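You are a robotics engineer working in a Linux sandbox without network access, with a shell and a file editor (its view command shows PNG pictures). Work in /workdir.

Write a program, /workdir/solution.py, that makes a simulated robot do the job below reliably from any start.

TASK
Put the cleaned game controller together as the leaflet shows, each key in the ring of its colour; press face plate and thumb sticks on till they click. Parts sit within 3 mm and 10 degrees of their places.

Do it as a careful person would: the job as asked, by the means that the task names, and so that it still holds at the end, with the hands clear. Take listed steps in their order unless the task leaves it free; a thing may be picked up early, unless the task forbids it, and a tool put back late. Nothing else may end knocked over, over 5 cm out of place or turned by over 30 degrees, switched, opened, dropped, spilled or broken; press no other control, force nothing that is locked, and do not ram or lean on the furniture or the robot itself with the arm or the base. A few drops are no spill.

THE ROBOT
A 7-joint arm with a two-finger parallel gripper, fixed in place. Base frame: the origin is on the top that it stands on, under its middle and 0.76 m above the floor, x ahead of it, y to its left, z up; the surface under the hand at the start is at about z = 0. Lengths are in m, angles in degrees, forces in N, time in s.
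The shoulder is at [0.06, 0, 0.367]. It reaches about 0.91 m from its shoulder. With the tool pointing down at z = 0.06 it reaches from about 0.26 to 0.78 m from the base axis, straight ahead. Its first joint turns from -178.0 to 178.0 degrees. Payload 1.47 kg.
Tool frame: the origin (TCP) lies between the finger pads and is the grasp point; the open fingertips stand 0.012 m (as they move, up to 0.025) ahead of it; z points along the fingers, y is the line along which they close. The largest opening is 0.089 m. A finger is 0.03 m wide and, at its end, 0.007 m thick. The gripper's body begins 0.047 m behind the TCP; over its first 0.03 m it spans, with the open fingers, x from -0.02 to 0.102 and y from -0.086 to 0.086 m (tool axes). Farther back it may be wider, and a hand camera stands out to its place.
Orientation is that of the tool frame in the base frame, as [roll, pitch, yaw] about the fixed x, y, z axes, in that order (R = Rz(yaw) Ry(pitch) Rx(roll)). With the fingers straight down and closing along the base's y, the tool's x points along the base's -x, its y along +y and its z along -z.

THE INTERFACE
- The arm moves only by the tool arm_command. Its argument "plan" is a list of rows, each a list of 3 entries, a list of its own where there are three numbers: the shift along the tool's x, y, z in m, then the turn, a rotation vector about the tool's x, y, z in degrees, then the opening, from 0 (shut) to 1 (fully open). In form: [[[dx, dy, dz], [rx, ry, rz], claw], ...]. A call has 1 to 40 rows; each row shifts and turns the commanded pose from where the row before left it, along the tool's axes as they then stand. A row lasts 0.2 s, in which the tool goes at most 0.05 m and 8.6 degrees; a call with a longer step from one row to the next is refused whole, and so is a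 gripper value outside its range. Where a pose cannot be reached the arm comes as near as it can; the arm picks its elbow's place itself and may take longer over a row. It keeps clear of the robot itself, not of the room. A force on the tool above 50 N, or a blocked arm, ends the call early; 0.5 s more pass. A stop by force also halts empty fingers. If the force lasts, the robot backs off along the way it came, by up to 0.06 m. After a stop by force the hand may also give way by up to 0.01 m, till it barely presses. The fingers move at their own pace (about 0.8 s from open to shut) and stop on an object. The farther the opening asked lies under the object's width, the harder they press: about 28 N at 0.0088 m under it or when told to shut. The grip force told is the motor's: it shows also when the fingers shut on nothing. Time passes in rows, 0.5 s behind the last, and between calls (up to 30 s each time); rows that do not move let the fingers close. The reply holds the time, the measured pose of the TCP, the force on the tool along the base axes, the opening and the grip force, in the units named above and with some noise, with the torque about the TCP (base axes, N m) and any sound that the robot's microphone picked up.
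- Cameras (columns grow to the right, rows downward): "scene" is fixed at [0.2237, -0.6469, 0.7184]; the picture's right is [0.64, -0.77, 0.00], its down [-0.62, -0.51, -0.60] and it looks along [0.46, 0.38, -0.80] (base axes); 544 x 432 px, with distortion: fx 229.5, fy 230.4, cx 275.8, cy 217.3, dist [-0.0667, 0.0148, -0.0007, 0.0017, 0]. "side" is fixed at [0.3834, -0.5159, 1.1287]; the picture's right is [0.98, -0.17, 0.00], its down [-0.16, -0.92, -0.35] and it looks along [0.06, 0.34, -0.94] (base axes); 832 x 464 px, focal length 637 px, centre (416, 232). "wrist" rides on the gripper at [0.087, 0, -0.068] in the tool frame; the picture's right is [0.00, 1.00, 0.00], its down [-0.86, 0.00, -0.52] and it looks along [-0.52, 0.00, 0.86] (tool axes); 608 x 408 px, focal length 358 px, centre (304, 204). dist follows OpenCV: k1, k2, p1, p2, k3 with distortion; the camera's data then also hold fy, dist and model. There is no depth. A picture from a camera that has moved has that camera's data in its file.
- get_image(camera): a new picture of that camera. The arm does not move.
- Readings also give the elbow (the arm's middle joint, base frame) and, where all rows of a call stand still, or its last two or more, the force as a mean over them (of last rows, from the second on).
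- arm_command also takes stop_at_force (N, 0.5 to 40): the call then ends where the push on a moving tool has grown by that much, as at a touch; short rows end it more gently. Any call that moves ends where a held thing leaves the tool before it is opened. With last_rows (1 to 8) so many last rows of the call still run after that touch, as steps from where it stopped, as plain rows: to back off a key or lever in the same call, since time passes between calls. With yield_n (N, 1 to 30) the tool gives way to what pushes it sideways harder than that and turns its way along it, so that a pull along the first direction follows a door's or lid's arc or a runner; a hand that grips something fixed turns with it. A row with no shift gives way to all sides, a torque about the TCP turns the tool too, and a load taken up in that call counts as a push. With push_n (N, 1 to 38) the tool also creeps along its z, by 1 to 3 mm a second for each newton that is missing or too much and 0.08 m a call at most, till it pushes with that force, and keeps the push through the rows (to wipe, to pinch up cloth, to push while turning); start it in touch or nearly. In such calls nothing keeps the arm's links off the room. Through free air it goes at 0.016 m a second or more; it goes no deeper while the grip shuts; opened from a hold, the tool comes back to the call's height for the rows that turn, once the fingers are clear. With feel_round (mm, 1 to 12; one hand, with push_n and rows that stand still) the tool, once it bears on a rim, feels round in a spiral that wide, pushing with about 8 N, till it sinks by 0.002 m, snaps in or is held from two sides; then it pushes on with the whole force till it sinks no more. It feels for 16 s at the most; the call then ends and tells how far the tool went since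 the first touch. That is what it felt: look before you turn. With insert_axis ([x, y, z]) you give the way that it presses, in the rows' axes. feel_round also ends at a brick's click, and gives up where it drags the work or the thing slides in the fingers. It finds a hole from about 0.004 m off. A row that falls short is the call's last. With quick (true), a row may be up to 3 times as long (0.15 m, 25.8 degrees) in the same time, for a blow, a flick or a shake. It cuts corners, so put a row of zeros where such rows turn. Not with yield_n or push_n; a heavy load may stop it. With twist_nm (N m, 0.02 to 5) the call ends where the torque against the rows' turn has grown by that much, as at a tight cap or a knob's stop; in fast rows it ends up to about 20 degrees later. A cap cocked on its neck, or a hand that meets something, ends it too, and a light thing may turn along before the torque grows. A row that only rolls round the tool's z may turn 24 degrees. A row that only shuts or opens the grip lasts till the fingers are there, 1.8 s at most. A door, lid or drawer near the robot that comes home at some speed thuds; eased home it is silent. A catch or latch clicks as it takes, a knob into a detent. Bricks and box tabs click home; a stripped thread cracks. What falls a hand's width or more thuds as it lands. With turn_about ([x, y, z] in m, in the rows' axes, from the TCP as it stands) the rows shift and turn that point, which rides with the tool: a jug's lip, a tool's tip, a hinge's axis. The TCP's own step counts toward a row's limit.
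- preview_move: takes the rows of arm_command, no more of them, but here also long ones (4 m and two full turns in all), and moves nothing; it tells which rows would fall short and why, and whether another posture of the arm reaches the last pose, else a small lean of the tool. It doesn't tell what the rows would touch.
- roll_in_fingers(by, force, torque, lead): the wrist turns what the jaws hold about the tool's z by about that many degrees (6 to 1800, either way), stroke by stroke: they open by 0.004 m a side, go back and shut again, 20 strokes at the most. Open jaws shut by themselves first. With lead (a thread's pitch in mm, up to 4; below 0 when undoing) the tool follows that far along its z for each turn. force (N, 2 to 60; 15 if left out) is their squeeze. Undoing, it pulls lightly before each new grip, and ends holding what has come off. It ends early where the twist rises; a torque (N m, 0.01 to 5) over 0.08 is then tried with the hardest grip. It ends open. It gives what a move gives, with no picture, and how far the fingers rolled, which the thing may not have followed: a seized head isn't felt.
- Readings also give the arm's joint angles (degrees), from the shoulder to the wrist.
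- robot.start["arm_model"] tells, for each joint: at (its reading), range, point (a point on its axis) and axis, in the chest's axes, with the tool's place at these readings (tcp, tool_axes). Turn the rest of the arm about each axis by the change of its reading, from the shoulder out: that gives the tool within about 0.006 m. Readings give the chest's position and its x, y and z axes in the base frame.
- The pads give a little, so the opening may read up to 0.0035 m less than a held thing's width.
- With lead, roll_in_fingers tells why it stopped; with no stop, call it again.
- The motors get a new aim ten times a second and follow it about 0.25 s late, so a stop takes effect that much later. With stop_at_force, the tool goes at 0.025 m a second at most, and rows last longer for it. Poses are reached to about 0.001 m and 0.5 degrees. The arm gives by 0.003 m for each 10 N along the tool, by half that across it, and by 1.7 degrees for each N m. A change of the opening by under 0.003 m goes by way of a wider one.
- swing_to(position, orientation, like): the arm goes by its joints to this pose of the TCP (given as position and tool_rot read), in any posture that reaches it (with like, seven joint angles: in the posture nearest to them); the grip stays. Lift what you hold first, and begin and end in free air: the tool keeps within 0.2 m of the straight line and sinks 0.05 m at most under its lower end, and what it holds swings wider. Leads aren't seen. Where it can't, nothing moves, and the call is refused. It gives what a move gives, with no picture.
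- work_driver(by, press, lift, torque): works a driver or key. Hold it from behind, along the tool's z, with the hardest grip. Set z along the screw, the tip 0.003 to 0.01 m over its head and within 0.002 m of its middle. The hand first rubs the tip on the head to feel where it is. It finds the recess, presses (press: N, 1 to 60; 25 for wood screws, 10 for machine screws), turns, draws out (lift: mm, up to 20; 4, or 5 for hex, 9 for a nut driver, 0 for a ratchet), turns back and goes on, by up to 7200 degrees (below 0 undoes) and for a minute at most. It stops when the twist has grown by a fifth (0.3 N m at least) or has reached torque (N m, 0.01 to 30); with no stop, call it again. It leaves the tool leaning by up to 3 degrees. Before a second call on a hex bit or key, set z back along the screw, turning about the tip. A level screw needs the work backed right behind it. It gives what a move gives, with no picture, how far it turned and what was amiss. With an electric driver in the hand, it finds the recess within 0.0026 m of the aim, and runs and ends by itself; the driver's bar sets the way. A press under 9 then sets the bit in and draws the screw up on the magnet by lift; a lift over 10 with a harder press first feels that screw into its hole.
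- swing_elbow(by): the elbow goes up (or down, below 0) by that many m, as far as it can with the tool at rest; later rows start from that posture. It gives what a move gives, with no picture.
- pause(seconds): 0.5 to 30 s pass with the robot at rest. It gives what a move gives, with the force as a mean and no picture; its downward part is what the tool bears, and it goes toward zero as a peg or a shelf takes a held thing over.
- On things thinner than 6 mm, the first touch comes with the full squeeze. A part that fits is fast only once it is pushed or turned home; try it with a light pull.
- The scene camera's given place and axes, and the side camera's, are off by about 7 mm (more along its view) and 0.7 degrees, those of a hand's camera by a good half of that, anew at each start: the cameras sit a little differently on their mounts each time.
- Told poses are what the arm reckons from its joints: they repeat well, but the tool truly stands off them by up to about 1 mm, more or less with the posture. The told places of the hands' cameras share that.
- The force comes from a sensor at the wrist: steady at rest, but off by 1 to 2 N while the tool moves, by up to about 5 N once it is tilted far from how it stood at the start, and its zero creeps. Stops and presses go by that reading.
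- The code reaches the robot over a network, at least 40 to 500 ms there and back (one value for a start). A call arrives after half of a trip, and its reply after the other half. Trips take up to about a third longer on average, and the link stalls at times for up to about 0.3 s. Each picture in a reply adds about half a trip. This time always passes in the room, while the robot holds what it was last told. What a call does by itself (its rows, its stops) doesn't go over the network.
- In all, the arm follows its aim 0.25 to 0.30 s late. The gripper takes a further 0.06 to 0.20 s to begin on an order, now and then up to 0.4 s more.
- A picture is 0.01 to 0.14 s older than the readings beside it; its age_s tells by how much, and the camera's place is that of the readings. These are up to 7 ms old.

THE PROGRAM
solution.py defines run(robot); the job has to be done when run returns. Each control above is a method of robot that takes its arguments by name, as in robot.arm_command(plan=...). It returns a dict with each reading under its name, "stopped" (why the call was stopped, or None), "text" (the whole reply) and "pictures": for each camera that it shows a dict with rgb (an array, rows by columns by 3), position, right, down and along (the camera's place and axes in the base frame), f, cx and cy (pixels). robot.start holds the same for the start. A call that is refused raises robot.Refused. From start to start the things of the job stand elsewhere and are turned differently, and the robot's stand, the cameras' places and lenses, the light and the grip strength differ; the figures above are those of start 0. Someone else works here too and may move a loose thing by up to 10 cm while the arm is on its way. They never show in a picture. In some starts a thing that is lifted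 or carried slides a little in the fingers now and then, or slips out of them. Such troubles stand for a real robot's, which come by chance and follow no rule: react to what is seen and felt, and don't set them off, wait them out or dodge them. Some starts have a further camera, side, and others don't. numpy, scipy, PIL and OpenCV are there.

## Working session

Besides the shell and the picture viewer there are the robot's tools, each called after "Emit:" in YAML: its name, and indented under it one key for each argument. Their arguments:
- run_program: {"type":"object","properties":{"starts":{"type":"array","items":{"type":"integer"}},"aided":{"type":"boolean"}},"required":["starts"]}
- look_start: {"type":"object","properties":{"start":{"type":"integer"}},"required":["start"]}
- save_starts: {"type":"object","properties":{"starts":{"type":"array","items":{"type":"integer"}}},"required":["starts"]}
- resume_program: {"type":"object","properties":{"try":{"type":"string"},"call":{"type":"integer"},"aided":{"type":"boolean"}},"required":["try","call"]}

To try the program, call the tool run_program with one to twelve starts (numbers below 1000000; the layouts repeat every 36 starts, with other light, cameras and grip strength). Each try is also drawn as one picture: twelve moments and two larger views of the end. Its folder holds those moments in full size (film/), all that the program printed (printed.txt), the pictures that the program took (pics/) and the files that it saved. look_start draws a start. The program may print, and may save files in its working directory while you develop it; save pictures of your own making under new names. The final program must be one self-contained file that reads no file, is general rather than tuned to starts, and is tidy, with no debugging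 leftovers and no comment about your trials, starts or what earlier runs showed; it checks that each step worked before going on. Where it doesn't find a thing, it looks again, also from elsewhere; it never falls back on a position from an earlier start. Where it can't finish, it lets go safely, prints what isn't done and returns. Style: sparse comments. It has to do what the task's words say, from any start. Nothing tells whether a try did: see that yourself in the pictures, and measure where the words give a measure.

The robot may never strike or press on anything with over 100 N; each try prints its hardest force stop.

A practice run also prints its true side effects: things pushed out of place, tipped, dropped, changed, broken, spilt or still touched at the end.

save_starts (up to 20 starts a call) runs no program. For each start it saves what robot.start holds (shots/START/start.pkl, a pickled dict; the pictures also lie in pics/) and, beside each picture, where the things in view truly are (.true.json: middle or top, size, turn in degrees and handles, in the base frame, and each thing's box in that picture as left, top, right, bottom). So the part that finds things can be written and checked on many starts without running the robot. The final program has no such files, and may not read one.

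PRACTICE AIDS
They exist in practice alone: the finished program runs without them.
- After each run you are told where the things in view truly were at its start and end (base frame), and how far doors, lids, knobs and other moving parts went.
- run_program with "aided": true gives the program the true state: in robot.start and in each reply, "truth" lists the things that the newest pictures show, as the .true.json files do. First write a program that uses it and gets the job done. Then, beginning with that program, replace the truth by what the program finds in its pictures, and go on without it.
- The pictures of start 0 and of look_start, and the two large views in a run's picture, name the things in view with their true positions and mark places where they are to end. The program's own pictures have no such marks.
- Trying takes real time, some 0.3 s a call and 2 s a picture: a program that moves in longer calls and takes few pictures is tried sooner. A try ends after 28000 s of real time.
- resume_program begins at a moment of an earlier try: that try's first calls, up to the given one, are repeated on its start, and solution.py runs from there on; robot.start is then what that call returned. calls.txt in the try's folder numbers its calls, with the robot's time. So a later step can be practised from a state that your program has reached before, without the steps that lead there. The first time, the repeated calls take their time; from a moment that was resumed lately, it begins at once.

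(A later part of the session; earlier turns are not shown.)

```bash
cd /workdir && cat src/f_job.py dev/dbg.py build.sh
```

```text
# ---------------------------------------------------------------- the job

SAFE_HEIGHT = 39.0  # over the posts and any loose part
SURVEY = [(190, 40), (240, -170), (20, -170), (-140, 10)]
WIDER_SURVEY = [(140, 0), (340, -150), (120, -240), (-90, -130), (-230, 40), (0, 120), (420, -230)]
STAGES = [(0, -68), (130, 0), (60, -82), (-60, -82), (0, 85), (170, 0), (80, -160), (180, -160)]
PLATE_STAGE = (-182, 0)
AIMS = [(0, 0), (0, 0), (1.3, 0), (-1.3, 0), (0, 1.2), (0, -1.2)]
SLIDES = sorted(itertools.product((0, -1.5, 1.5), repeat=3), key=norm)


class Seat:
    """A part's place in the shell, with the heights of its foot where it enters, is let go and is home."""

    def __init__(self, kind, spot, entry, release, home, hidden_to):
        self.kind, self.spot, self.entry, self.release, self.home = kind, spot, entry, release, home
        self.clicks = kind in (PLATE, STICK)
        self.showing = copy.copy(kind)
        self.showing.pieces = [np.maximum(p, (-np.inf, -np.inf, hidden_to - home - kind.half)) for p in kind.pieces]

    def at(self, foot):
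        return pose((*self.spot, foot + self.kind.half))


SEATS = [Seat(BATTERY, BAY, BOARD, 8.0, 4.2, BOARD), *(Seat(MOTOR, well, BOARD, 12.0, 4.3, BOARD) for well in WELLS),
         Seat(CROSS_KEY, CROSS, 17.6, BOARD, BOARD, 17.6),
         *(Seat(key, ring, 17.7, BOARD, BOARD, 17.7) for key, ring in zip(KEYS, RINGS)),
         Seat(PLATE, (0, 0), 32.5, RIM, RIM, RIM),
         *(Seat(STICK, post, 31.0, 17.4, 17.4, RIM + PLATE_THICK) for post in POSTS)]


class Load:
    """The part in the fingers, with its pose in the tool's frame."""

    def __init__(self, kind, width, held):
        self.kind, self.width, self.held = kind, width, held
        points = apply(held, kind.points)
        self.boxes = [np.c_[points.min(0), points.max(0)].ravel()]


class Job:
    def __init__(self, robot):
        self.robot, self.arm = robot, Arm(robot)
        self.mount = CAMERA_MOUNT
        self.bench = self.shell = self.white = self.load = None
        self.loose, self.filled = [], []

    # ------------------------------------------------------------ getting about

    def seated(self):
        return [Part(seat.kind, self.shell @ seat.at(seat.home), 1.0) for seat in self.filled]

    def room(self, without=None, floor=0.0):
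        things = [(apply(self.shell, SHELL_SOLID), 0.3)]
        things += [(apply(p.pose, p.kind.solid), 0.7) for p in self.seated()]
        things += [(apply(p.pose, p.kind.solid), 1.5) for p in self.loose if p is not without]
        return Room(self.bench, things, floor)

    def load_boxes(self):
        return self.load.boxes if self.load else []

    def above(self, tool):
        """The tool raised till the hand and its load are at the height for travel."""
        boxes = np.vstack([hand_boxes(self.arm.opening), *self.load_boxes()])
        return nudged(tool, max(0, SAFE_HEIGHT + 10 - apply(tool, corners(boxes))[:, 2].min()) * UP)

    def rise(self):
        low, high = nudged(self.arm.tool, 14 * UP), self.above(self.arm.tool)
        self.arm.follow(line(self.arm.tool, low, 4) + line(low, high, 12) * int(high[2, 3] > low[2, 3]))

    def travel(self, goal):
        room = self.room(floor=SAFE_HEIGHT)
        for posture in postures_for(self.arm, goal, room)[:9:3]:
            path = route(self.arm, posture, room, self.load_boxes())
            try:
                for joints in path or ():
                    self.arm.swing(joints)
            except self.robot.Refused:
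                continue
            if path:
                return
        raise Trouble("no clear way for the hand")

    def easiest(self, options, room):
        """Of the (cost, pose) options, cheapest first, the pose that is best once the posture counts too."""
        least, best = np.inf, None
        for cost, T in options:
            if cost >= least:
                break
            for joints in postures_for(self.arm, T, room)[:1]:
                cost += max(0, strain(joints) - 10) + 0.05 * abs(joints[6] - self.arm.joints[6])
                least, best = (cost, T) if cost < least else (least, best)
        if best is None:
            raise Trouble("no free pose for the hand")
        return best

    # ------------------------------------------------------------ looking

    def picture(self):
        data = self.robot.get_image(camera="wrist")["pictures"]["wrist"]
        return Picture(data, self.arm.tool, self.arm.opening, self.mount)

    def look(self, target, distance, heading=None, tilt=OVERHEAD, unlike=()):
        """Takes a picture of the target from the free pose nearest to the wished one, and unlike other pictures."""
        room = self.room(floor=SAFE_HEIGHT)
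        wish = heading_of(self.arm.tool) if heading is None else heading

        def options():
            ways = itertools.product(range(-180, 180, 20), (0, 15, 30, 45, -15), (0, 40))
            for cost, turn, lean, extra in sorted((abs(t) * (0.2 if heading is None else 2) + 2 * abs(l) + e, t, l, e)
                                                  for t, l, e in ways if tilt - l > -25):
                T = tool_pose((0, 0, 0), wish + turn, tilt - lean)
                T = nudged(T, target - apply(T @ self.mount, (0, 0, distance + extra)))
                eye = (T @ self.mount)[:3, 3]
                if (all(norm(unit(eye - target) - unit(p.eye - target)) > 0.4 for p in unlike)
                        and room.large.query(np.linspace(eye, target, 12)[:-2])[0].min() > 14
                        and min(room.clearance(T, FULL_OPEN), room.clearance(T, 15) + 5) > 10):
                    yield cost, T

        self.travel(self.easiest(options(), room))
        if self.arm.asked < FULL_OPEN:
            self.arm.grip(FULL_OPEN)
        return self.picture()

    def find_bench(self):
        pictures = list(self.robot.start["pictures"].values())
        for last_joint in (None, 0, 120, -120):
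            if last_joint is not None:
                self.arm.swing(np.r_[self.arm.joints[:6], last_joint])
                pictures += self.robot.get_image(camera="wrist")["pictures"].values()
            mat, match = find_mat(pictures)
            if match > 0.2:
                self.bench = self.shell = mat @ pose((0, -6, 0))
                return
        raise Trouble("the mat is not in sight")

    def find_shell(self):
        for spot in ((0, 0), (60, -60), (-80, -20), (150, 0)):
            picture = self.look(apply(self.bench, (*spot, 0)), 280, tilt=20)
            guesses = [nudged(T, -RIM * UP) for T in find_drawing(picture, SHELL_DRAWING, MAT_TOP + RIM)]
            shell, share = best_fit(SHELL, guesses, [picture], (9, 9, 6, 0.5, 0.5, 4))
            if share > 0.5:
                self.shell = pose(shell[:3, 3] * (1, 1, 0) + MAT_TOP * UP, (0, 0, bearing(shell[:3, 0])))
                return
        raise Trouble("the shell is not in sight")

    def calibrate(self):
        """Finds how the camera sits on the hand from views of the shell all round."""
        turns = [(70, 230, OVERHEAD), (80, 160, 0), (150, 160, 0), (220, 160, 0), (290, 160, 0), (290, 190, 25)]
        views, whites = [], []
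        for turn, distance, tilt in turns if self.arm.joints[6] > 0 else turns[::-1]:
            picture = self.look(apply(self.shell, RIM * UP), distance, azimuth(self.shell) + turn, tilt)
            guesses = [nudged(T, -RIM * UP) for T in find_drawing(picture, SHELL_DRAWING, MAT_TOP + RIM)]
            seen, share = best_fit(SHELL, guesses, [picture], (20, 20, 20, 5, 5, 5), (8, 6, 4, 3, 2, 1.5, 1.5))
            if share > 0.6:
                views.append((picture.tool, inv(seen) @ picture.camera))
                rim = picture.project(apply(seen, level((RIM_POINTS + INNER_RIM) / 2, RIM)))
                whites.append(np.median(sample(picture.rgb, rim[None, picture.shows(rim)])[0], 0))
        if len(views) < 4:
            raise Trouble("the shell is not seen well enough to calibrate the camera")

        def unpack(x):
            return CAMERA_MOUNT @ pose(x[:3], x[3:6]), nudged(self.shell, x[6:9], (0, 0, x[9]))

        def misfit(x):
            mount, shell = unpack(x)
            errors = [offset(tool @ mount, shell @ camera) / np.repeat([0.3, 0.1], 3) for tool, camera in views]
            return np.concatenate(errors + [x[:3] / 5, x[3:6], [x[8] / 0.7]])

        self.mount, self.shell = unpack(least_squares(misfit, np.zeros(10), loss="soft_l1").x)
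        self.bench, self.white = self.shell, np.median(whites, 0)

    def follow_shell(self, picture):
        """Notes how the shell has slid in its jig; once the plate is on, that is what shows."""
        closed = any(seat.kind is PLATE for seat in self.filled)
        face, lift = (PLATE, pose((RIM + PLATE.half) * UP)) if closed else (SHELL, np.eye(4))
        hide = [q for p in self.seated() if p.kind is STICK or not closed for q in p.pieces]
        if self.load:
            hide += [apply(picture.tool @ self.load.held, p) for p in self.load.kind.pieces]
        level_shell = nudged(self.shell, (self.bench[2, 3] - self.shell[2, 3]) * UP)
        starts = [level_shell @ lift @ pose((x, y, 0), (0, 0, turn)) for x, y, turn in SLIDES]
        T, share = best_fit(face, starts, [picture], (2, 2, 0.4, 0.001, 0.001, 2), (4, 3, 2, 1.5, 1.5), hide)
        note("shell", offset(self.bench, T @ inv(lift))[[0, 1, 2, 5]], share)
        if share > 0.65:
            self.shell = T @ inv(lift)
        return share > 0.65

    def find_plate(self):
        self.loose = [p for p in self.loose if p.kind is not PLATE]
        for spot in (PLATE_STAGE, (-220, 70), (-170, -100), (-290, 0), (-100, 100), (0, -130)):
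            picture = self.look(apply(self.bench, (*spot, 0)), 240, tilt=25)
            guesses = [nudged(T, -PLATE.half * UP) for T in find_drawing(picture, PLATE_DRAWING, MAT_TOP + PLATE_THICK)]
            T, share = best_fit(PLATE, guesses, [picture], (9, 9, 0.5, 0.3, 0.3, 4), (6, 4, 3, 2, 1.5, 1.5))
            note("plate", offset(self.bench, T), share)
            if share > 0.55:
                self.loose.append(Part(PLATE, T, share))
                return self.loose[-1]
        raise Trouble("the face plate is not in sight")

    def covers(self):
        plates = [p for p in self.loose if p.kind is PLATE]
        return ([apply(self.bench, q) for q in FURNISHINGS + JIG] + [apply(self.shell, prism(OUTLINE, 0, RIM))]
                + ROBOT_BASE + [q for p in self.seated() + plates for q in p.pieces])

    def survey(self, spot):
        picture = self.look(apply(self.bench, (*spot, 0)), 300)
        for part in recognise([picture], self.bench, self.white, self.covers()):
            twins = [p for p in self.loose if norm(p.centre - part.centre) < 12 and p.kind is not PLATE]
            if all(not p.sure and p.share < part.share for p in twins):
                self.loose = [p for p in self.loose if p not in twins] + [part]

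    def inspect(self, point):
        """Looks closely from two sides, notes what lies round the point and gives the parts that are sure."""
        pictures = [self.look(point, 150, tilt=25)]
        pictures.append(self.look(point, 140, tilt=-5, unlike=pictures))
        found = recognise(pictures, self.bench, self.white, self.covers(), lambda p: norm((p - point)[:2]) < 65)
        for part in found:
            part.sure = part.share > 0.36
        self.loose = [p for p in self.loose if p.kind is PLATE or norm((p.centre - point)[:2]) > 45
                      and all(norm(p.centre - q.centre) > 12 for q in found)] + found
        return [p for p in found if p.sure]

    def locate(self, kind):
        if kind is PLATE:
            return self.find_plate()
        here = apply(inv(self.bench), self.arm.tool[:3, 3])[:2]
        for spot in [None] + sorted(SURVEY, key=lambda spot: norm(spot - here)) + WIDER_SURVEY:
            if spot:
                self.survey(spot)
            for lead in sorted((p for p in self.loose if p.kind is kind), key=lambda p: -p.share):
                found = [p for p in self.inspect(lead.centre) if p.kind is kind]
                if found:
                    return min(found, key=lambda p: norm(p.centre - lead.centre))
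        raise Trouble(f"no {kind.name} is in sight")

    def sits(self, seat):
        """Looks whether the seat's part is home."""
        picture = self.look(apply(self.shell, (*seat.spot, RIM)), 170 if seat.kind is PLATE else 150, tilt=0)
        self.follow_shell(picture)
        home = self.shell @ seat.at(seat.home)
        seen, share = fit(seat.showing, home, [picture], (1, 1, 0.1, 0.1, 0.1, 2), (3, 2, 1.5, 1.5))
        error = offset(home, seen)
        note("sits", seat.kind.name, error[[0, 1, 5]], share, support(seat.showing, seen, [picture]))
        return norm(error[:3]) < 1.6 and abs(error[5]) < 7 and support(seat.showing, seen, [picture]) > 0.3

    # ------------------------------------------------------------ handling

    def pick(self, part, hold, source):
        arm, kind = self.arm, part.kind
        arm.grip(hold.width + PICK_GAP)
        self.travel(self.above(source @ hold.tool))
        self.loose.remove(part)
        picture = self.picture()
        seen, share = fit(kind, source, [picture], (2, 2, 0.05, 0.05, 0.05, 3 if kind.period else 0.05))
        note("hover", offset(source, seen)[[0, 1, 5]], share, support(kind, seen, [picture]))
        if support(kind, seen, [picture]) < 0.2 or norm(offset(source, seen)[:3]) > 3:
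            raise Trouble(f"the {kind.name} is no longer where it was seen")
        self.loose.append(part)
        grasp = seen @ hold.tool
        near = nudged(grasp, 22 * UP)
        if arm.follow(line(arm.tool, near, 5) + line(near, nudged(grasp, -0.5 * UP), 2), stop_at_force=5):
            if arm.tool[2, 3] > grasp[2, 3] + 1:
                raise Trouble(f"the fingers met something beside the {kind.name}")
        elif arm.tool[2, 3] > grasp[2, 3] + 0.6:
            arm.straight(grasp, 0.5, stop_at_force=4)
        arm.grip(max(0, hold.width - 9))
        note("gripped", arm.opening, offset(grasp, arm.tool)[:3])
        if not -3.5 < arm.opening - hold.width < 1.5:
            raise Trouble(f"the fingers missed the {kind.name}")
        held = inv(hold.tool)
        self.load = Load(kind, hold.width, nudged(held, offset(held, inv(arm.tool) @ seen)[:3] * (1, 0, 1)))
        self.loose.remove(part)
        self.rise()

    def let_go(self):
        self.arm.grip(max(self.arm.opening, self.load.width if self.load else 0) + RELEASE_GAP)
        self.load = None
        self.rise()

    def stage(self, kind, without=None):
        """A free place to set a part down."""
        taken = cKDTree(np.vstack([(0, 0, 0)] + [apply(p.pose, p.kind.solid) for p in self.loose if p is not without]))
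        spots = apply(self.bench, level(np.array([PLATE_STAGE] if kind is PLATE else STAGES), 0))
        spot = spots[np.minimum(taken.query(spots)[0], 45).argmax()]
        return pose((*spot[:2], ground_at(self.bench, spot)), (0, 0, bearing(self.bench[:3, 0])))

    def set_down(self, goal):
        tool = goal @ inv(self.load.held)
        self.travel(self.above(tool))
        near = nudged(tool, 10 * UP)
        self.arm.follow(line(self.arm.tool, near, 4) + line(near, nudged(tool, -6 * UP), 1), stop_at_force=4)
        self.loose.append(Part(self.load.kind, goal, 1.0))
        self.let_go()

    def restage(self, part):
        """Moves a part to a free place, and stands it up or as near to that as the hand can."""
        kind, stage = part.kind, self.stage(part.kind, part)
        goals = [(stage @ pose(turn=turn * UP) @ rest, lean_of(rest) + 0.01 * turn) for rest in kind.rests
                 for turn in (kind.headings(rest, 45) if kind is not PLATE else [0])]
        plan = choose_hold(self.arm, part, goals, range(-180, 180, 10), self.room(part), self.room(part))
        if not plan:
            return False
        note("restage", kind.name, lean_of(part.pose), lean_of(plan[2]), inv(plan[0].tool)[:3, 3], plan[0].doubt)
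        self.pick(part, *plan[:2])
        self.set_down(plan[2])
        return True

    def insert(self, seat, local):
        """Lowers the load into its seat; where it lands on the edge, circles a little, then looks and aims anew."""
        arm, load = self.arm, self.load
        planned = load.held

        def foot():
            return apply(inv(self.shell) @ arm.tool @ load.held, -load.kind.half * UP)[2]

        self.travel(self.above(self.shell @ local @ inv(load.held)))
        for aim in AIMS:
            picture = self.picture()
            self.follow_shell(picture)
            seen, share = fit(load.kind, arm.tool @ load.held, [picture], (0.7, 0.1, 0.4, 0.1, 2, 0.1),
                              (6, 4, 3, 2, 1.5, 1.5), (), arm.tool[:3, :3])
            slid = offset(planned, inv(arm.tool) @ seen)
            note("in hand", slid[[0, 2, 4]], share)
            if share < 0.4 or norm(slid[:3]) > 2 or norm(slid[3:]) > 6:
                raise Trouble(f"the {load.kind.name} has slid in the fingers")
            load.held = inv(arm.tool) @ seen
            tool = self.shell @ local @ inv(load.held) @ pose((*aim, 0))
            arm.straight(nudged(tool, (seat.entry + 4 - seat.release) * UP), 5, stop_at_force=5)
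            arm.straight(nudged(tool, -3 * UP), 1, stop_at_force=4)
            inside = max(seat.entry - 3.5, seat.release + 0.5) if seat.kind is not PLATE else seat.entry - 8
            note("down", offset(tool, arm.tool)[:2] @ tool[:2, :2], foot(), inside)
            for radius in (0.7, 1.2):
                if foot() > inside:
                    middle = nudged(tool, (arm.tool[2, 3] - tool[2, 3]) * UP)
                    arm.push(4, [nudged(middle, radius * toward(a)) for a in range(0, 361, 45)] + [middle] * 3)
                    note("circled", offset(tool, arm.tool)[:2] @ tool[:2, :2], foot())
            if foot() <= inside:
                return
            self.rise()
        raise Trouble(f"the {load.kind.name} does not go into its place")

    def press_home(self, forces):
        """Pushes down ever harder till something clicks."""
        clicks = self.arm.clicks
        for force in forces:
            self.arm.push(force, [self.arm.tool] * 10)
            note("push", force, self.arm.tool[2, 3], self.arm.reply.get("heard"), self.arm.reply["contact_force"])
            if self.arm.clicks > clicks:
                break

    def press(self, seat, forces):
        """Presses on the seat's part with shut fingers."""
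        spot = (0, 25) if seat.kind is PLATE else seat.spot
        top = apply(self.shell, (*spot, seat.home + 2 * seat.kind.half))
        room = self.room()
        poses = [tool_pose(top, heading) @ pose((aside, 0, -tip_reach(0) - 2))
                 for heading in range(0, 360, 15) for aside in (0, 8, -8)]
        gaps = [min(room.clearance(T, 0), 3) for T in poses]
        tool = self.easiest(sorted(((-20 * gap + norm((T[:3, 3] - top)[:2]), T) for gap, T in zip(gaps, poses) if gap > 0),
                                   key=lambda option: option[0]), room)
        self.arm.grip(0)
        self.travel(self.above(nudged(tool, 12 * UP)))
        self.arm.straight(nudged(tool, -5 * UP), 1.5, stop_at_force=4)
        self.press_home(forces)
        self.rise()

    def recover(self):
        """Gets the hand up and empty."""
        if self.load and self.arm.opening > self.load.width - 4:
            self.rise()
            stage = self.stage(self.load.kind)
            stage = nudged(stage, turn=(bearing((self.arm.tool @ self.load.held)[:3, 0]) - bearing(stage[:3, 0])) * UP)
            self.set_down(stage @ self.load.kind.rests[0])
        else:
            self.load = None
            self.let_go()

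    def fill(self, seat):
        kind = seat.kind
        part = self.locate(kind)
        note("found", kind.name, apply(inv(self.bench), part.centre), lean_of(part.pose), part.share)
        goals = [(self.shell @ seat.at(seat.release), 0)]
        plan = lean_of(part.pose) < 3 and choose_hold(self.arm, part, goals, (0, 8, -8, 16, -16), self.room(part), self.room())
        if not plan:
            neighbours = [p for p in self.loose if p is not part and norm(p.centre - part.centre) < kind.radius + 45]
            if not self.restage(part) and not any(self.restage(p) for p in neighbours):
                raise Trouble(f"the fingers cannot get at the {kind.name}")
            return
        hold, source, goal = plan
        note("hold", inv(hold.tool)[:3, 3], lean_of(hold.tool) - 180, hold.width, hold.doubt)
        local, clicks = inv(self.shell) @ goal, self.arm.clicks
        self.pick(part, hold, source)
        self.insert(seat, local)
        if seat.clicks and self.arm.clicks == clicks:
            self.press_home((7, 11))
        self.let_go()
        self.filled.append(seat)
        if seat.clicks and self.arm.clicks == clicks:
            self.press(seat, (12, 18, 25))
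        if not self.sits(seat):
            self.press(seat, (8,))
            self.sits(seat)


def run(robot):
    job = Job(robot)
    job.find_bench()
    job.find_shell()
    job.calibrate()
    job.find_plate()
    for spot in SURVEY[::-1]:
        job.survey(spot)
    for seat in SEATS:
        for _ in range(6):
            try:
                job.fill(seat)
            except Trouble as trouble:
                note("TROUBLE", trouble)
                job.recover()
            if seat in job.filled:
                break
        else:
            print("Not done:", seat.kind.name)
            return


# ================= development harness
import pickle,time,traceback
_J=[]; LOG=[]
def note(*a):
    f=lambda x: np.array2string(np.asarray(x,float),precision=1,suppress_small=True,floatmode='fixed').replace('  ',' ') if isinstance(x,(np.ndarray,list)) else '%.2f'%x if isinstance(x,float) else str(x)
    line_=' '.join(map(f,a)); open('notes.txt','a').write('%4.0f p%d %s\n'%(_J[0].arm.reply['time'],len(LOG)-1,line_))
    if a[0]=='TROUBLE': print(line_[:110])
_run,_init,_pic,_fill=run,Job.__init__,Job.picture,Job.fill
def _i(self,robot): _init(self,robot); _J.append(self)
def _state(j):
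    ks=KINDS+[PLATE]
    return dict(mount=j.mount,shell=j.shell,bench=j.bench,white=j.white,filled=[SEATS.index(s) for s in j.filled],loose=[(ks.index(p.kind),p.pose,p.share,p.sure) for p in j.loose],
      load=j.load and (ks.index(j.load.kind),j.load.width,j.load.held),time=j.arm.reply['time'],asked=j.arm.asked)
def _restore(j,s):
    ks=KINDS+[PLATE]; j.mount,j.shell,j.bench,j.white=s['mount'],s['shell'],s['bench'],s['white']; j.filled=[SEATS[i] for i in s['filled']]; j.loose=[]
    for k,T,sh,sure in s['loose']: j.loose.append(Part(ks[k],T,sh)); j.loose[-1].sure=sure
    j.load=s['load'] and Load(ks[s['load'][0]],*s['load'][1:])
def _p(self):
    rep=self.robot.get_image(camera='wrist'); data=rep['pictures']['wrist']
    LOG.append(dict(png=cv2.imencode('.png',np.uint8(data['rgb']))[1],data={k:v for k,v in data.items() if k!='rgb'},tool=self.arm.tool,opening=self.arm.opening,joints=self.arm.joints,state=_state(self),truth=rep.get('truth')))
    return Picture(data,self.arm.tool,self.arm.opening,self.mount)
Job.__init__,Job.picture=_i,_p
def run(robot):
    t=time.process_time()
    try: _run(robot)
    except Exception: print(traceback.format_exc()[-900:])
    finally:
        j=_J[0]; print('filled',len(j.filled),'clicks',j.arm.clicks,'cpu',round(time.process_time()-t))
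        pickle.dump(LOG,open('log.pkl','wb'))
cd /workdir; cat src/[a-z]_*.py dev/dbg.py $1 > solution.py; cp solution.py /tmp/lib.py; python -m pyflakes solution.py 2>/dev/null | head
```

```bash
cd /workdir && ls runs/019_start0 runs/019_start0/film && cat runs/019_start0/notes.txt
```

```text
runs/019_start0:
calls.txt
film
film.png
log.pkl
notes.txt
pics
printed.txt
solution.py

runs/019_start0/film:
00_0s.png
01_25s.png
02_49s.png
03_78s.png
04_102s.png
05_143s.png
06_177s.png
07_222s.png
08_286s.png
09_383s.png
10_449s.png
11_547s.png
  31 p7 plate [-128.2 128.9  5.1  0.1  -0.1  -0.0] 0.99
  72 p13 found battery [235.4  6.3  6.3] 0.09 0.90
  72 p13 hold [ 6.2 0.0 26.0] -16.00 35.80 8.03
  79 p14 hover [-0.6 0.3 0.0] 0.84 0.81
  84 p14 gripped 35.90 [ 0.5 0.2 -1.1]
  91 p15 shell [ 0.1 0.6 -0.1 -0.1] 0.91
  91 p15 in hand [-0.5 -0.3 -2.6] 0.76
  96 p15 down [-0.4 0.2] 7.41 8.50
 102 p16 shell [ 0.2 0.0 0.0 -0.1] 0.93
 102 p16 sits battery [ 0.2 -0.1 -0.3] 0.76 0.70
 106 p18 found motor [207.0 -86.8  6.9] 0.03 0.64
 106 p18 hold [-0.0 0.0 26.3] 0.00 16 25.88
 122 p19 hover [ 0.2 -0.0 0.0] 0.79 0.60
 128 p19 gripped 15.90 [ 0.2 -0.1 -0.8]
 136 p20 shell [ 0.0 0.2 -0.0 -0.1] 0.92
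 136 p20 in hand [0.2 0.0 0.7] 0.86
 140 p20 down [-0.2 -0.3] 11.01 12.50
 151 p21 shell [ 0.2 -0.0 -0.2 -0.0] 0.90
 151 p21 sits motor [ 0.0 -0.5 0.2] 0.83 0.61
 158 p23 found motor [ 88.0 -195.3  0.2] 0.01 0.56
 158 p23 hold [-0.0 0.0 26.3] 0.00 16 25.88
 172 p24 hover [ 0.5 -0.0 0.0] 0.83 0.61
 177 p24 gripped 15.90 [ 0.0 -0.9 -0.4]
 181 p25 shell [ 0.2 0.3 0.1 -0.3] 0.92
 181 p25 in hand [ 0.1 -0.2 0.6] 0.94
 184 p25 down [-0.2 -0.3] 10.92 12.50
 190 p26 shell [ 0.3 0.1 0.1 -0.1] 0.94
 190 p26 sits motor [-0.3 -0.5 -0.2] 0.59 0.56
 194 p28 found cross key [260.9 -84.3  9.2] 0.02 0.64
 194 p28 hold [ 0.0 0.0 22.7] 0.00 25 4.39
 207 p29 hover [-0.0 -1.4 -0.3] 0.71 0.71
 212 p29 gripped 25.50 [-0.3 0.3 -0.7]
 216 p30 shell [ 0.0 0.4 0.2 -0.1] 0.99
 216 p30 in hand [ 0.4 -0.3 1.6] 0.89
 221 p30 down [-0.2 0.2] 11.25 14.10
 227 p31 shell [ 0.1 0.2 0.3 -0.1] 0.95
 227 p31 sits cross key [ 0.1 0.9 -0.4] 0.68 0.52
 230 p33 found blue key [163.7 -59.0 10.1] 0.01 0.70
 230 p33 hold [-0.0 0.0 22.2] 0.00 10.80 7.41
 244 p34 hover [0.1 1.4 0.0] 0.71 0.72
 250 p34 gripped 10.70 [ 0.3 -0.2 -1.5]
 257 p35 shell [ 0.3 0.2 -0.1 -0.2] 0.82
 257 p35 in hand [ 0.1 -0.2 3.4] 0.89
 262 p35 down [0.4 0.5] 12.27 14.20
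 268 p36 shell [ 0.1 0.1 -0.0 -0.1] 0.90
 268 p36 sits blue key [ 0.4 0.3 -0.1] 0.57 0.52
 275 p38 found red key [240.3 -38.9 10.4] 0.03 0.83
 275 p38 hold [-0.0 0.0 23.2] 0.00 10.80 8.47
 290 p39 hover [ 0.1 0.6 -0.0] 0.64 0.77
 295 p39 gripped 10.70 [ 0.1 0.1 -0.4]
 304 p40 shell [0.0 0.1 0.0 0.0] 0.92
 304 p40 in hand [-0.5 -0.3 2.4] 0.97
 308 p40 down [ 0.0 -0.2] 12.30 14.20
 314 p41 shell [ 0.1 0.6 -0.2 0.1] 0.92
 314 p41 sits red key [ 0.3 0.1 -0.0] 0.46 0.51
 319 p43 found yellow key [ 296.8 -164.7  4.0] 0.02 0.85
 319 p43 hold [-10.5  0.0 23.2] 0.00 10.80 10.04
 340 p44 hover [-0.7 -0.5 0.0] 0.94 0.79
 345 p44 gripped 10.70 [-0.3 0.1 -1.0]
 350 p45 shell [0.1 0.5 0.3 0.1] 0.92
 350 p45 in hand [-0.1 -0.1 1.0] 0.75
 355 p45 down [-0.2 0.0] 11.52 14.20
 361 p46 shell [-0.1 0.3 0.0 0.1] 0.93
 361 p46 sits yellow key [-0.5 -0.4 0.0] 0.65 0.50
 366 p48 found green key [ 263.0 -172.3  3.9] 0.04 0.81
 366 p48 hold [-10.5  0.0 23.2] 0.00 10.80 10.04
 384 p49 hover [-0.1 -0.8 0.0] 0.82 0.80
 390 p49 gripped 10.70 [ 0.1 0.9 -0.2]
 396 p50 shell [-0.1 0.4 0.3 0.0] 0.90
 396 p50 in hand [-0.3 -0.4 2.8] 1.00
 400 p50 down [-0.1 -0.2] 16.24 14.20
 403 p50 circled [-0.5 -0.3] 11.87
 409 p51 shell [0.2 0.5 0.1 0.4] 0.92
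 409 p51 sits green key [0.4 0.2 0.0] 0.75 0.58
 410 p52 plate [-128.5 129.5  5.1  0.1  -0.1  -0.1] 0.98
 410 p52 found face plate [-182.5  0.6  5.1] 0.16 0.98
 410 p52 hold [ 0.0 13.5 20.3] -8.00 58.20 5.65
 426 p53 hover [ 0.2 -0.9 -0.0] 0.94 0.84
 431 p53 gripped 58.80 [ 0.3 -0.4 -0.7]
 439 p54 shell [0.4 0.6 0.2 0.4] 0.87
 439 p54 in hand [-0.3 0.3 0.1] 0.90
 446 p54 down [-0.3 -0.2] 18.53 24.50
 451 p55 shell [0.4 1.3 0.7 0.4] 0.94
 451 p55 sits face plate [ 0.0 -0.0 -0.0] 0.94 0.82
 465 p57 found thumb stick [236.3 76.5 12.8] 0.02 0.73
 465 p57 hold [ 2.2 0.0 28.1] -16.00 18.80 9.15
 475 p58 hover [-0.5 -0.4 -0.0] 0.82 0.74
 480 p58 gripped 18.90 [ 0.8 -0.3 -0.5]
 487 p59 shell [0.6 1.5 0.4 0.3] 0.82
 487 p59 in hand [-0.1 0.3 1.3] 0.86
 492 p59 down [0.3 0.4] 23.08 27.50
 495 p59 push 7 66.80 None [-2.0 -0.6 6.8]
 497 p59 push 11 63.80 snap [-3.2 -0.4 12.5]
 504 p60 shell [0.2 1.0 0.7 0.5] 0.88
 504 p60 sits thumb stick [ 0.4 0.1 -0.0] 0.86 0.73
 511 p62 found thumb stick [199.0 11.3 12.2] 0.02 0.74
 511 p62 hold [ 2.0 0.0 27.4] 0.00 18.80 8.63
 522 p63 hover [ 0.1 -0.2 0.0] 1.00 0.86
 527 p63 gripped 18.90 [-0.2 0.0 -1.2]
 531 p64 shell [0.3 0.9 0.7 0.6] 0.90
 531 p64 in hand [-0.9 -0.2 0.5] 0.57
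 536 p64 down [-0.2 0.6] 22.25 27.50
 538 p64 push 7 66.10 None [-2.8 0.2 8.3]
 541 p64 push 11 61.60 snap [-3.0 0.3 9.1]
 547 p65 shell [0.4 0.8 0.5 0.6] 0.88
 547 p65 sits thumb stick [ 0.1 -0.4 0.1] 0.80 0.63
```

View /workdir/runs/019_start0/film.png

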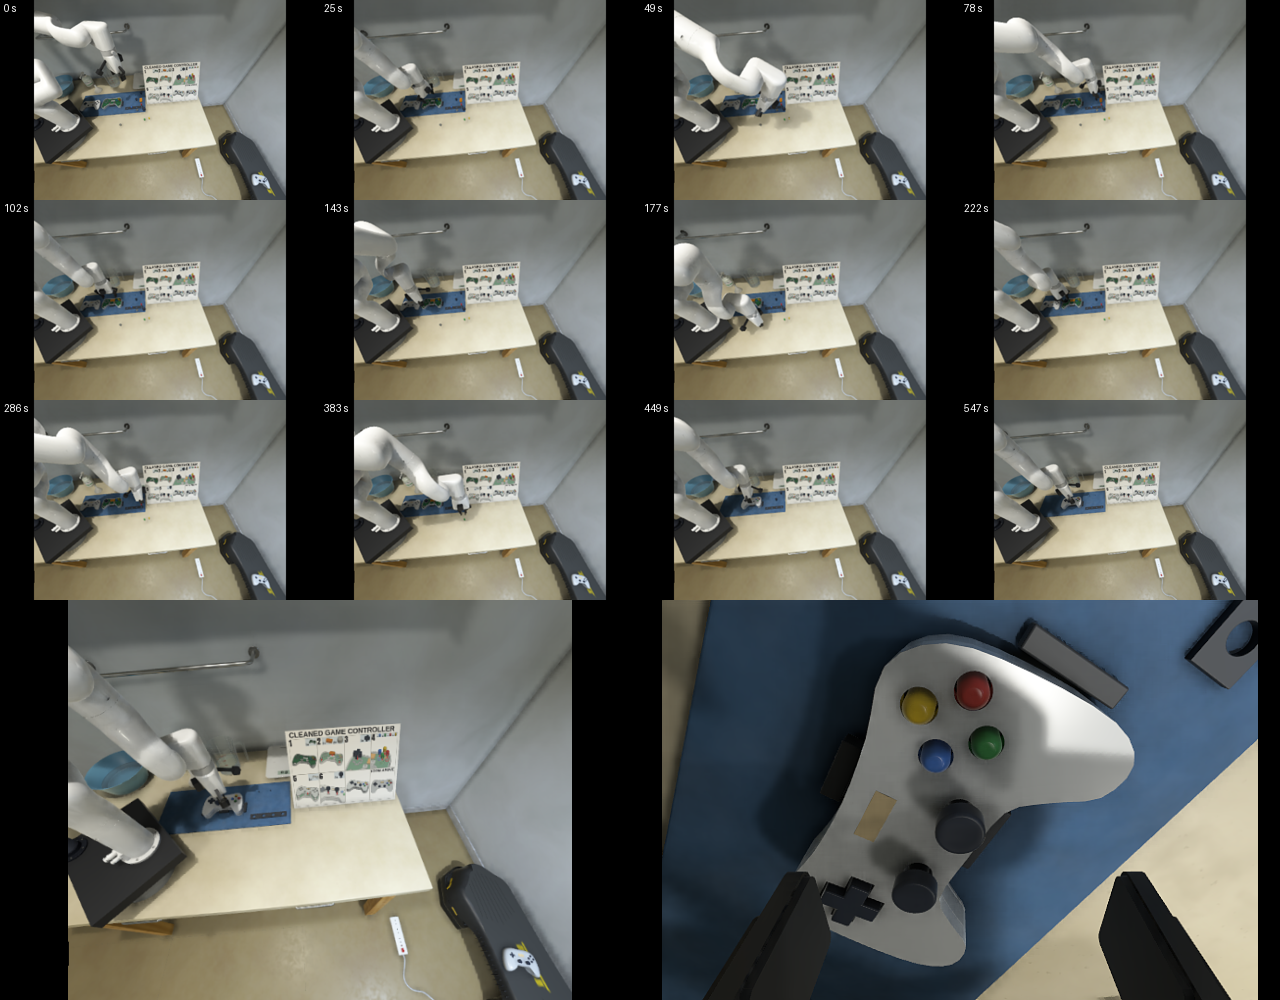

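Emit:
run_program:
  starts: [2,10,12,14,24,28]

```text
start 2: the program ran to its end; ended at 711 s after 337 calls; force stops 0; side effects: none; picture: runs/020_start2/film.png
truly, at the start (base frame, m): rumble motor middle [0.648, -0.264, 0.013], turned 56.0 degrees; rumble motor middle [0.528, -0.397, 0.007], turned -167.0 degrees; orange battery middle [0.628, -0.341, 0.01], turned 76.0 degrees; yellow push key middle [0.437, -0.33, 0.01], turned 6.0 degrees; red push key middle [0.296, 0.011, 0.016], turned 179.0 degrees; green push key middle [0.671, -0.355, 0.01], turned -142.0 degrees; blue push key middle [0.479, 0.078, 0.016], turned 1.0 degrees; cross key middle [0.728, -0.17, 0.016], turned -133.0 degrees; face plate middle [0.362, 0.046, 0.011], turned -45.0 degrees; thumb stick middle [0.636, -0.213, 0.018], turned 167.0 degrees; thumb stick middle [0.717, -0.211, 0.018], turned -44.0 degrees; controller shell middle [0.491, -0.082, 0.022], turned -45.0 degrees; blue work mat middle [0.495, -0.078, 0.008], turned -45.0 degrees
truly, at the end (base frame, m): 
truly, parts that move: right bench drawer slides from 0 (shut) to 310 (open) mm: 0 at the start, 0 to 0 on the way, 0 at the end; kitchen scale tare button slides from 0 (shut) to 2 (open) mm: -0 at the start, -0 to -0 on the way, -0 at the end
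TROUBLE the fingers met something beside the cross key
TROUBLE the fingers met something beside the cross key
TROUBLE the held thing left the tool; the commanded pose is now the measured one
filled 11 clicks 3 cpu 176

start 10: the program ran to its end; ended at 685 s after 280 calls; force stops 0; side effects: none; picture: runs/020_start10/film.png
truly, at the start (base frame, m): 
truly, at the end (base frame, m): 
truly, parts that move: kitchen scale tare button slides from 0 (shut) to 2 (open) mm: -0 at the start, -0 to -0 on the way, -0 at the end
TROUBLE the cross key has slid in the fingers
TROUBLE the cross key has slid in the fingers
Not done: red key
filled 5 clicks 0 cpu 171

start 12: the program ran to its end; ended at 625 s after 244 calls; force stops 0; side effects: none; picture: runs/020_start12/film.png
truly, at the start (base frame, m): rumble motor middle [0.396, -0.307, 0.007], turned 85.0 degrees; rumble motor middle [0.211, -0.204, 0.007], turned 77.0 degrees; orange battery middle [0.259, -0.263, 0.007], turned -38.0 degrees; yellow push key middle [0.481, -0.274, 0.01], turned 125.0 degrees; red push key middle [0.273, -0.182, 0.01], turned 85.0 degrees; green push key middle [0.556, -0.078, 0.016], turned 73.0 degrees; blue push key middle [0.425, -0.256, 0.006], turned -48.0 degrees; cross key middle [0.533, -0.182, 0.016], turned -169.0 degrees; face plate middle [0.212, 0.164, 0.011], turned -132.0 degrees; thumb stick middle [0.497, -0.146, 0.018], turned -59.0 degrees; thumb stick middle [0.526, -0.297, 0.012], turned 62.0 degrees; right bench drawer middle [0.451, -0.383, -0.127], slid to 0.0 (shut 0.0, open 0.31)
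truly, at the end (base frame, m): 
truly, parts that move: right bench drawer slides from 0 (shut) to 310 (open) mm: 0 at the start, 0 to 0 on the way, 0 at the end; kitchen scale tare button slides from 0 (shut) to 2 (open) mm: -0 at the start, -0 to -0 on the way, -0 at the end
TROUBLE no clear way for the hand
TROUBLE the fingers missed the blue key
Not done: blue key
filled 4 clicks 0 cpu 175

start 14: the program ran to its end; ended at 784 s after 381 calls; force stops 0; side effects: none; picture: runs/020_start14/film.png
truly, at the start (base frame, m): rumble motor middle [0.631, -0.117, 0.013], turned -48.0 degrees; rumble motor middle [0.533, -0.266, 0.013], turned 107.0 degrees; orange battery middle [0.59, -0.173, 0.013], turned 45.0 degrees; yellow push key middle [0.663, -0.136, 0.016], turned 155.0 degrees; red push key middle [0.675, -0.109, 0.016], turned -8.0 degrees; green push key middle [0.533, -0.36, 0.01], turned -164.0 degrees; blue push key middle [0.643, -0.161, 0.016], turned -87.0 degrees; cross key middle [0.484, -0.234, 0.013], turned -102.0 degrees; face plate middle [0.291, 0.117, 0.011], turned -45.0 degrees; thumb stick middle [0.562, -0.06, 0.018], turned -45.0 degrees; thumb stick middle [0.598, -0.095, 0.018], turned -45.0 degrees; controller shell middle [0.42, -0.012, 0.022], turned -45.0 degrees; blue work mat middle [0.424, -0.007, 0.008], turned -45.0 degrees; controller leaflet middle [0.813, -0.318, 0.133], turned -45.0 degrees; kitchen scale tare button middle [0.745, -0.11, 0.019], slid to -0.0 (shut 0.0, open 0.002)
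truly, at the end (base frame, m): 
truly, parts that move: kitchen scale tare button slides from 0 (shut) to 2 (open) mm: -0 at the start, -0 to -0 on the way, -0 at the end
TROUBLE the held thing left the tool; the commanded pose is now the measured one
TROUBLE the face plate has slid in the fingers
filled 11 clicks 3 cpu 228

start 24: the program ran to its end; ended at 646 s after 302 calls; force stops 0; side effects: none; picture: runs/020_start24/film.png
truly, at the start (base frame, m): rumble motor middle [0.559, -0.381, 0.008], turned -108.0 degrees; rumble motor middle [0.562, -0.334, 0.013], turned 125.0 degrees; orange battery middle [0.615, -0.314, 0.013], turned 164.0 degrees; yellow push key middle [0.515, -0.44, 0.01], turned 174.0 degrees; red push key middle [0.577, -0.27, 0.016], turned 5.0 degrees; green push key middle [0.617, -0.385, 0.01], turned 28.0 degrees; blue push key middle [0.449, -0.315, 0.01], turned -170.0 degrees; cross key middle [0.646, -0.274, 0.016], turned -164.0 degrees; face plate middle [0.326, 0.011, 0.011], turned -45.0 degrees; thumb stick middle [0.598, -0.166, 0.018], turned -45.0 degrees; thumb stick middle [0.633, -0.201, 0.018], turned -45.0 degrees; controller shell middle [0.455, -0.117, 0.022], turned -45.0 degrees; blue work mat middle [0.46, -0.113, 0.008], turned -45.0 degrees; measuring jug middle [0.622, 0.057, 0.073], turned -35.0 degrees; kitchen scale tare button middle [0.785, -0.217, 0.019], slid to -0.0 (shut 0.0, open 0.002)
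truly, at the end (base frame, m): 
truly, parts that move: kitchen scale tare button slides from 0 (shut) to 2 (open) mm: -0 at the start, -0 to -0 on the way, -0 at the end; right bench drawer slides from 0 (shut) to 310 (open) mm: 0 at the start, 0 to 0 on the way, 0 at the end
filled 11 clicks 3 cpu 149

start 28: the program ran to its end; ended at 914 s after 336 calls; force stops 0; side effects: none; picture: runs/020_start28/film.png
truly, at the start (base frame, m): rumble motor middle [0.484, -0.067, 0.013], turned -45.0 degrees; rumble motor middle [0.225, 0.075, 0.013], turned -24.0 degrees; orange battery middle [0.533, -0.222, 0.011], turned -86.0 degrees; yellow push key middle [0.523, -0.171, 0.016], turned 163.0 degrees; red push key middle [0.607, 0.082, 0.01], turned 117.0 degrees; green push key middle [0.493, -0.244, 0.01], turned 78.0 degrees; blue push key middle [0.444, -0.181, 0.016], turned 125.0 degrees; cross key middle [0.622, -0.093, 0.016], turned 98.0 degrees; face plate middle [0.256, 0.153, 0.011], turned -45.0 degrees; thumb stick middle [0.527, -0.025, 0.018], turned -45.0 degrees; thumb stick middle [0.496, -0.139, 0.018], turned 110.0 degrees; right bench drawer middle [0.486, -0.348, -0.127], slid to 0.0 (shut 0.0, open 0.31); controller shell middle [0.384, 0.024, 0.022], turned -45.0 degrees; controller leaflet middle [0.778, -0.283, 0.133], turned -45.0 degrees; blue work mat middle [0.389, 0.028, 0.008], turned -45.0 degrees
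truly, at the end (base frame, m): rumble motor middle [0.321, 0.049, 0.017], turned 146.0 degrees; rumble motor middle [0.408, -0.04, 0.017], turned -46.0 degrees; orange battery middle [0.403, 0.042, 0.017], turned 134.0 degrees; yellow push key middle [0.523, -0.171, 0.016], turned 163.0 degrees; red push key middle [0.648, 0.148, 0.01], turned 118.0 degrees; green push key middle [0.493, -0.244, 0.01], turned 78.0 degrees; blue push key middle [0.424, 0.012, 0.028], turned -75.0 degrees; cross key middle [0.364, 0.074, 0.028], turned -45.0 degrees; face plate middle [0.256, 0.153, 0.011], turned -45.0 degrees; thumb stick middle [0.527, -0.025, 0.018], turned -45.0 degrees; thumb stick middle [0.496, -0.139, 0.018], turned 110.0 degrees; controller leaflet middle [0.778, -0.283, 0.133], turned -45.0 degrees; right bench drawer middle [0.486, -0.348, -0.127], slid to 0.0 (shut 0.0, open 0.31); kitchen scale tare button middle [0.71, -0.075, 0.019], slid to -0.0 (shut 0.0, open 0.002)
truly, parts that move: right bench drawer slides from 0 (shut) to 310 (open) mm: 0 at the start, 0 to 0 on the way, 0 at the end; kitchen scale tare button slides from 0 (shut) to 2 (open) mm: -0 at the start, -0 to -0 on the way, -0 at the end
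TROUBLE the held thing left the tool; the commanded pose is now the measured one
TROUBLE the red key is no longer where it was seen
TROUBLE no red key is in sight
TROUBLE no red key is in sight
TROUBLE no red key is in sight
TROUBLE no red key is in sight
TROUBLE no red key is in sight
Not done: red key
filled 5 clicks 0 cpu 460
```

```bash
cd /workdir; for s in 10 12; do echo == $s; grep -v -E "shell|in hand|hover|gripped" runs/020_start$s/notes.txt; done; echo == 2; grep -B6 -A2 TROUBLE runs/020_start2/notes.txt
```

```text
== 10
  29 p7 plate [-128.3 129.2  5.2  0.1  -0.2  0.2] 1.00
  67 p13 found battery [235.7 -17.4  6.3] 0.04 0.83
  67 p13 hold [ 6.1 -0.0 28.0] -8.00 35.80 11.45
 103 p15 down [-0.3 0.2] 7.47 8.50
 110 p16 sits battery [-0.2 -0.5 -0.2] 0.97 0.92
 116 p18 found motor [ 192.8 -158.8  0.0] 0.04 0.77
 116 p18 hold [-0.0 0.0 26.3] 0.00 16 25.88
 146 p20 down [ 0.5 -0.4] 10.65 12.50
 152 p21 sits motor [ 0.3 -0.4 -0.1] 0.76 0.72
 160 p23 found motor [ 131.6 -143.2  0.7] 0.04 0.70
 160 p23 hold [-0.0 0.0 26.3] 0.00 16 25.88
 192 p25 down [ 0.6 -0.1] 10.54 12.50
 199 p26 sits motor [ 0.0 -0.6 0.0] 0.66 0.64
 214 p28 found cross key [234.5 68.3 10.8] 0.05 0.60
 214 p28 hold [-5.8 0.0 28.7] -16.00 25 8.39
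 252 p30 down [1.2 0.3] 17.38 14.10
 255 p30 circled [1.0 0.4] 17.25
 259 p30 circled [-0.2 -0.2] 17.18
 261 p31 TROUBLE the cross key has slid in the fingers
 281 p33 found cross key [ -1.0 -68.7  8.4] 0.07 0.54
 281 p33 hold [ 0.0 0.0 22.7] 0.00 25 4.39
 301 p35 TROUBLE the cross key has slid in the fingers
 321 p37 found cross key [ 0.3 -68.5  8.8] 0.18 0.58
 321 p37 hold [ 0.0 0.0 22.7] 0.00 25 4.39
 343 p39 down [-0.2 -0.5] 11.63 14.10
 349 p40 sits cross key [ 0.2 -0.8 -0.1] 0.76 0.55
 361 p42 found blue key [202.6 24.2 10.1] 0.01 0.46
 361 p42 hold [-0.0 0.0 22.2] 0.00 10.80 7.41
 396 p44 down [ 0.4 -0.6] 11.60 14.20
 403 p45 sits blue key [-0.0 0.7 -0.1] 0.81 0.55
 409 p47 found red key [ 266.8 -119.1  -1.2] 90.00 0.82
 409 p47 restage red key 90.00 90.00 [-5.1 0.0 23.2] 21.20
 453 p50 found red key [ 0.7 -67.2  5.6] 90.01 0.80
 453 p50 restage red key 90.01 90.00 [ 0.0 0.0 21.2] 19.07
 501 p53 found red key [ 0.1 -67.0  5.3] 89.99 0.79
 501 p53 restage red key 89.99 90.00 [ 0.0 0.0 21.2] 19.07
 547 p56 found red key [ 0.5 -68.2  5.5] 89.99 0.76
 547 p56 restage red key 89.99 90.00 [ 0.0 0.0 21.2] 19.07
 592 p59 found red key [ 0.2 -67.9  5.7] 89.98 0.76
 592 p59 restage red key 89.98 90.00 [ 0.0 0.0 21.2] 19.07
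 639 p62 found red key [ -0.9 -67.4  5.1] 90.00 0.68
 639 p62 restage red key 90.00 90.00 [ 0.0 0.0 21.2] 19.07
== 12
  32 p7 plate [-137.7 174.9  5.0  -0.1  -0.2 -87.0] 0.99
  66 p13 found battery [ 114.9 -242.0  -0.9] 0.03 0.74
  66 p13 hold [-2.0 0.0 28.0] 0.00 35.80 10.21
  95 p15 down [ 0.4 -0.2] 11.21 8.50
  99 p15 circled [-0.0 -0.1] 4.12
 106 p16 sits battery [ 0.1 -0.6 -0.2] 0.96 0.89
 114 p18 found motor [ 39.6 -234.3  0.9] 0.04 0.56
 114 p18 hold [-0.0 0.0 26.3] 0.00 16 25.88
 146 p19 TROUBLE no clear way for the hand
 166 p21 found motor [ 0.5 -67.7  6.9] 0.04 0.65
 166 p21 hold [-10.5  0.0 26.3] 0.00 16 27.45
 203 p23 down [0.2 0.2] 11.80 12.50
 212 p24 sits motor [-0.2 0.2 0.2] 0.69 0.69
 220 p26 found motor [ 242.2 -175.2  0.6] 0.03 0.65
 220 p26 hold [-0.0 0.0 26.3] 0.00 16 25.88
 251 p28 down [0.2 0.1] 12.42 12.50
 258 p29 sits motor [ 0.6 -0.0 -0.0] 0.72 0.66
 266 p31 found cross key [251.2  9.5  9.3] 0.09 0.57
 266 p31 hold [ 0.2 -0.0 26.7] -16.00 25 6.03
 299 p33 down [-0.1 0.7] 11.79 14.10
 306 p34 sits cross key [ 0.7 -0.3 -0.0] 0.63 0.51
 314 p36 found blue key [ 226.8 -119.2  -0.1] 90.00 0.71
 314 p36 restage blue key 90.00 90.00 [ 9.6 0.0 22.3] 20.69
 339 p37 TROUBLE the fingers missed the blue key
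 371 p44 found blue key [ 176.3 -177.9  -0.4] 90.01 0.77
 371 p44 restage blue key 90.01 90.00 [ 0.0 0.0 21.2] 19.07
 422 p47 found blue key [ 1.9 -67.0  5.3] 90.01 0.57
 422 p47 restage blue key 90.01 90.00 [ 0.0 0.0 21.2] 19.07
 472 p50 found blue key [ 0.4 -67.0  5.5] 90.00 0.55
 472 p50 restage blue key 90.00 90.00 [ 0.0 0.0 21.2] 19.07
 521 p53 found blue key [ -0.9 -68.6  5.5] 90.00 0.51
 521 p53 restage blue key 90.00 90.00 [ 0.0 0.0 21.2] 19.07
 578 p56 found blue key [ 0.4 -66.8  5.5] 90.00 0.53
 578 p56 restage blue key 90.00 90.00 [ 0.0 0.0 21.2] 19.07
== 2
 229 p28 down [0.1 0.2] 10.97 12.50
 235 p29 shell [-0.5 -0.4 -0.1 -0.1] 0.87
 235 p29 sits motor [0.4 0.2 0.1] 0.69 0.74
 242 p31 found cross key [230.3 105.4  9.2] 0.10 0.57
 242 p31 hold [-5.8 0.0 28.7] -16.00 25 8.39
 260 p32 hover [-0.4 0.2 -1.1] 0.68 0.56
 263 p32 TROUBLE the fingers met something beside the cross key
 279 p34 found cross key [229.8 105.2 10.3] 0.05 0.51
 279 p34 hold [-5.8 0.0 28.7] -16.00 25 8.39
 287 p35 hover [-0.8 -0.0 -0.3] 0.66 0.54
 291 p35 TROUBLE the fingers met something beside the cross key
 307 p37 found cross key [230.0 105.3  8.9] 0.05 0.57
 307 p37 hold [-5.8 0.0 28.7] -16.00 25 8.39
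--
 339 p40 shell [-0.3 -0.2 0.1 -0.1] 0.93
 339 p40 sits cross key [ 0.7 -0.1 -0.1] 0.66 0.48
 344 p42 found blue key [-122.3 105.4  10.3] 0.04 0.49
 344 p42 hold [-0.0 0.0 22.2] 0.00 10.80 7.41
 363 p43 hover [ 0.4 -0.5 -0.0] 0.61 0.74
 368 p43 gripped 10.80 [-0.8 0.2 -1.4]
 373 p43 TROUBLE the held thing left the tool; the commanded pose is now the measured one
 392 p46 found blue key [-69.9 86.1 10.6] 0.01 0.65
 392 p46 hold [-0.0 0.0 22.2] 0.00 10.80 7.41
```

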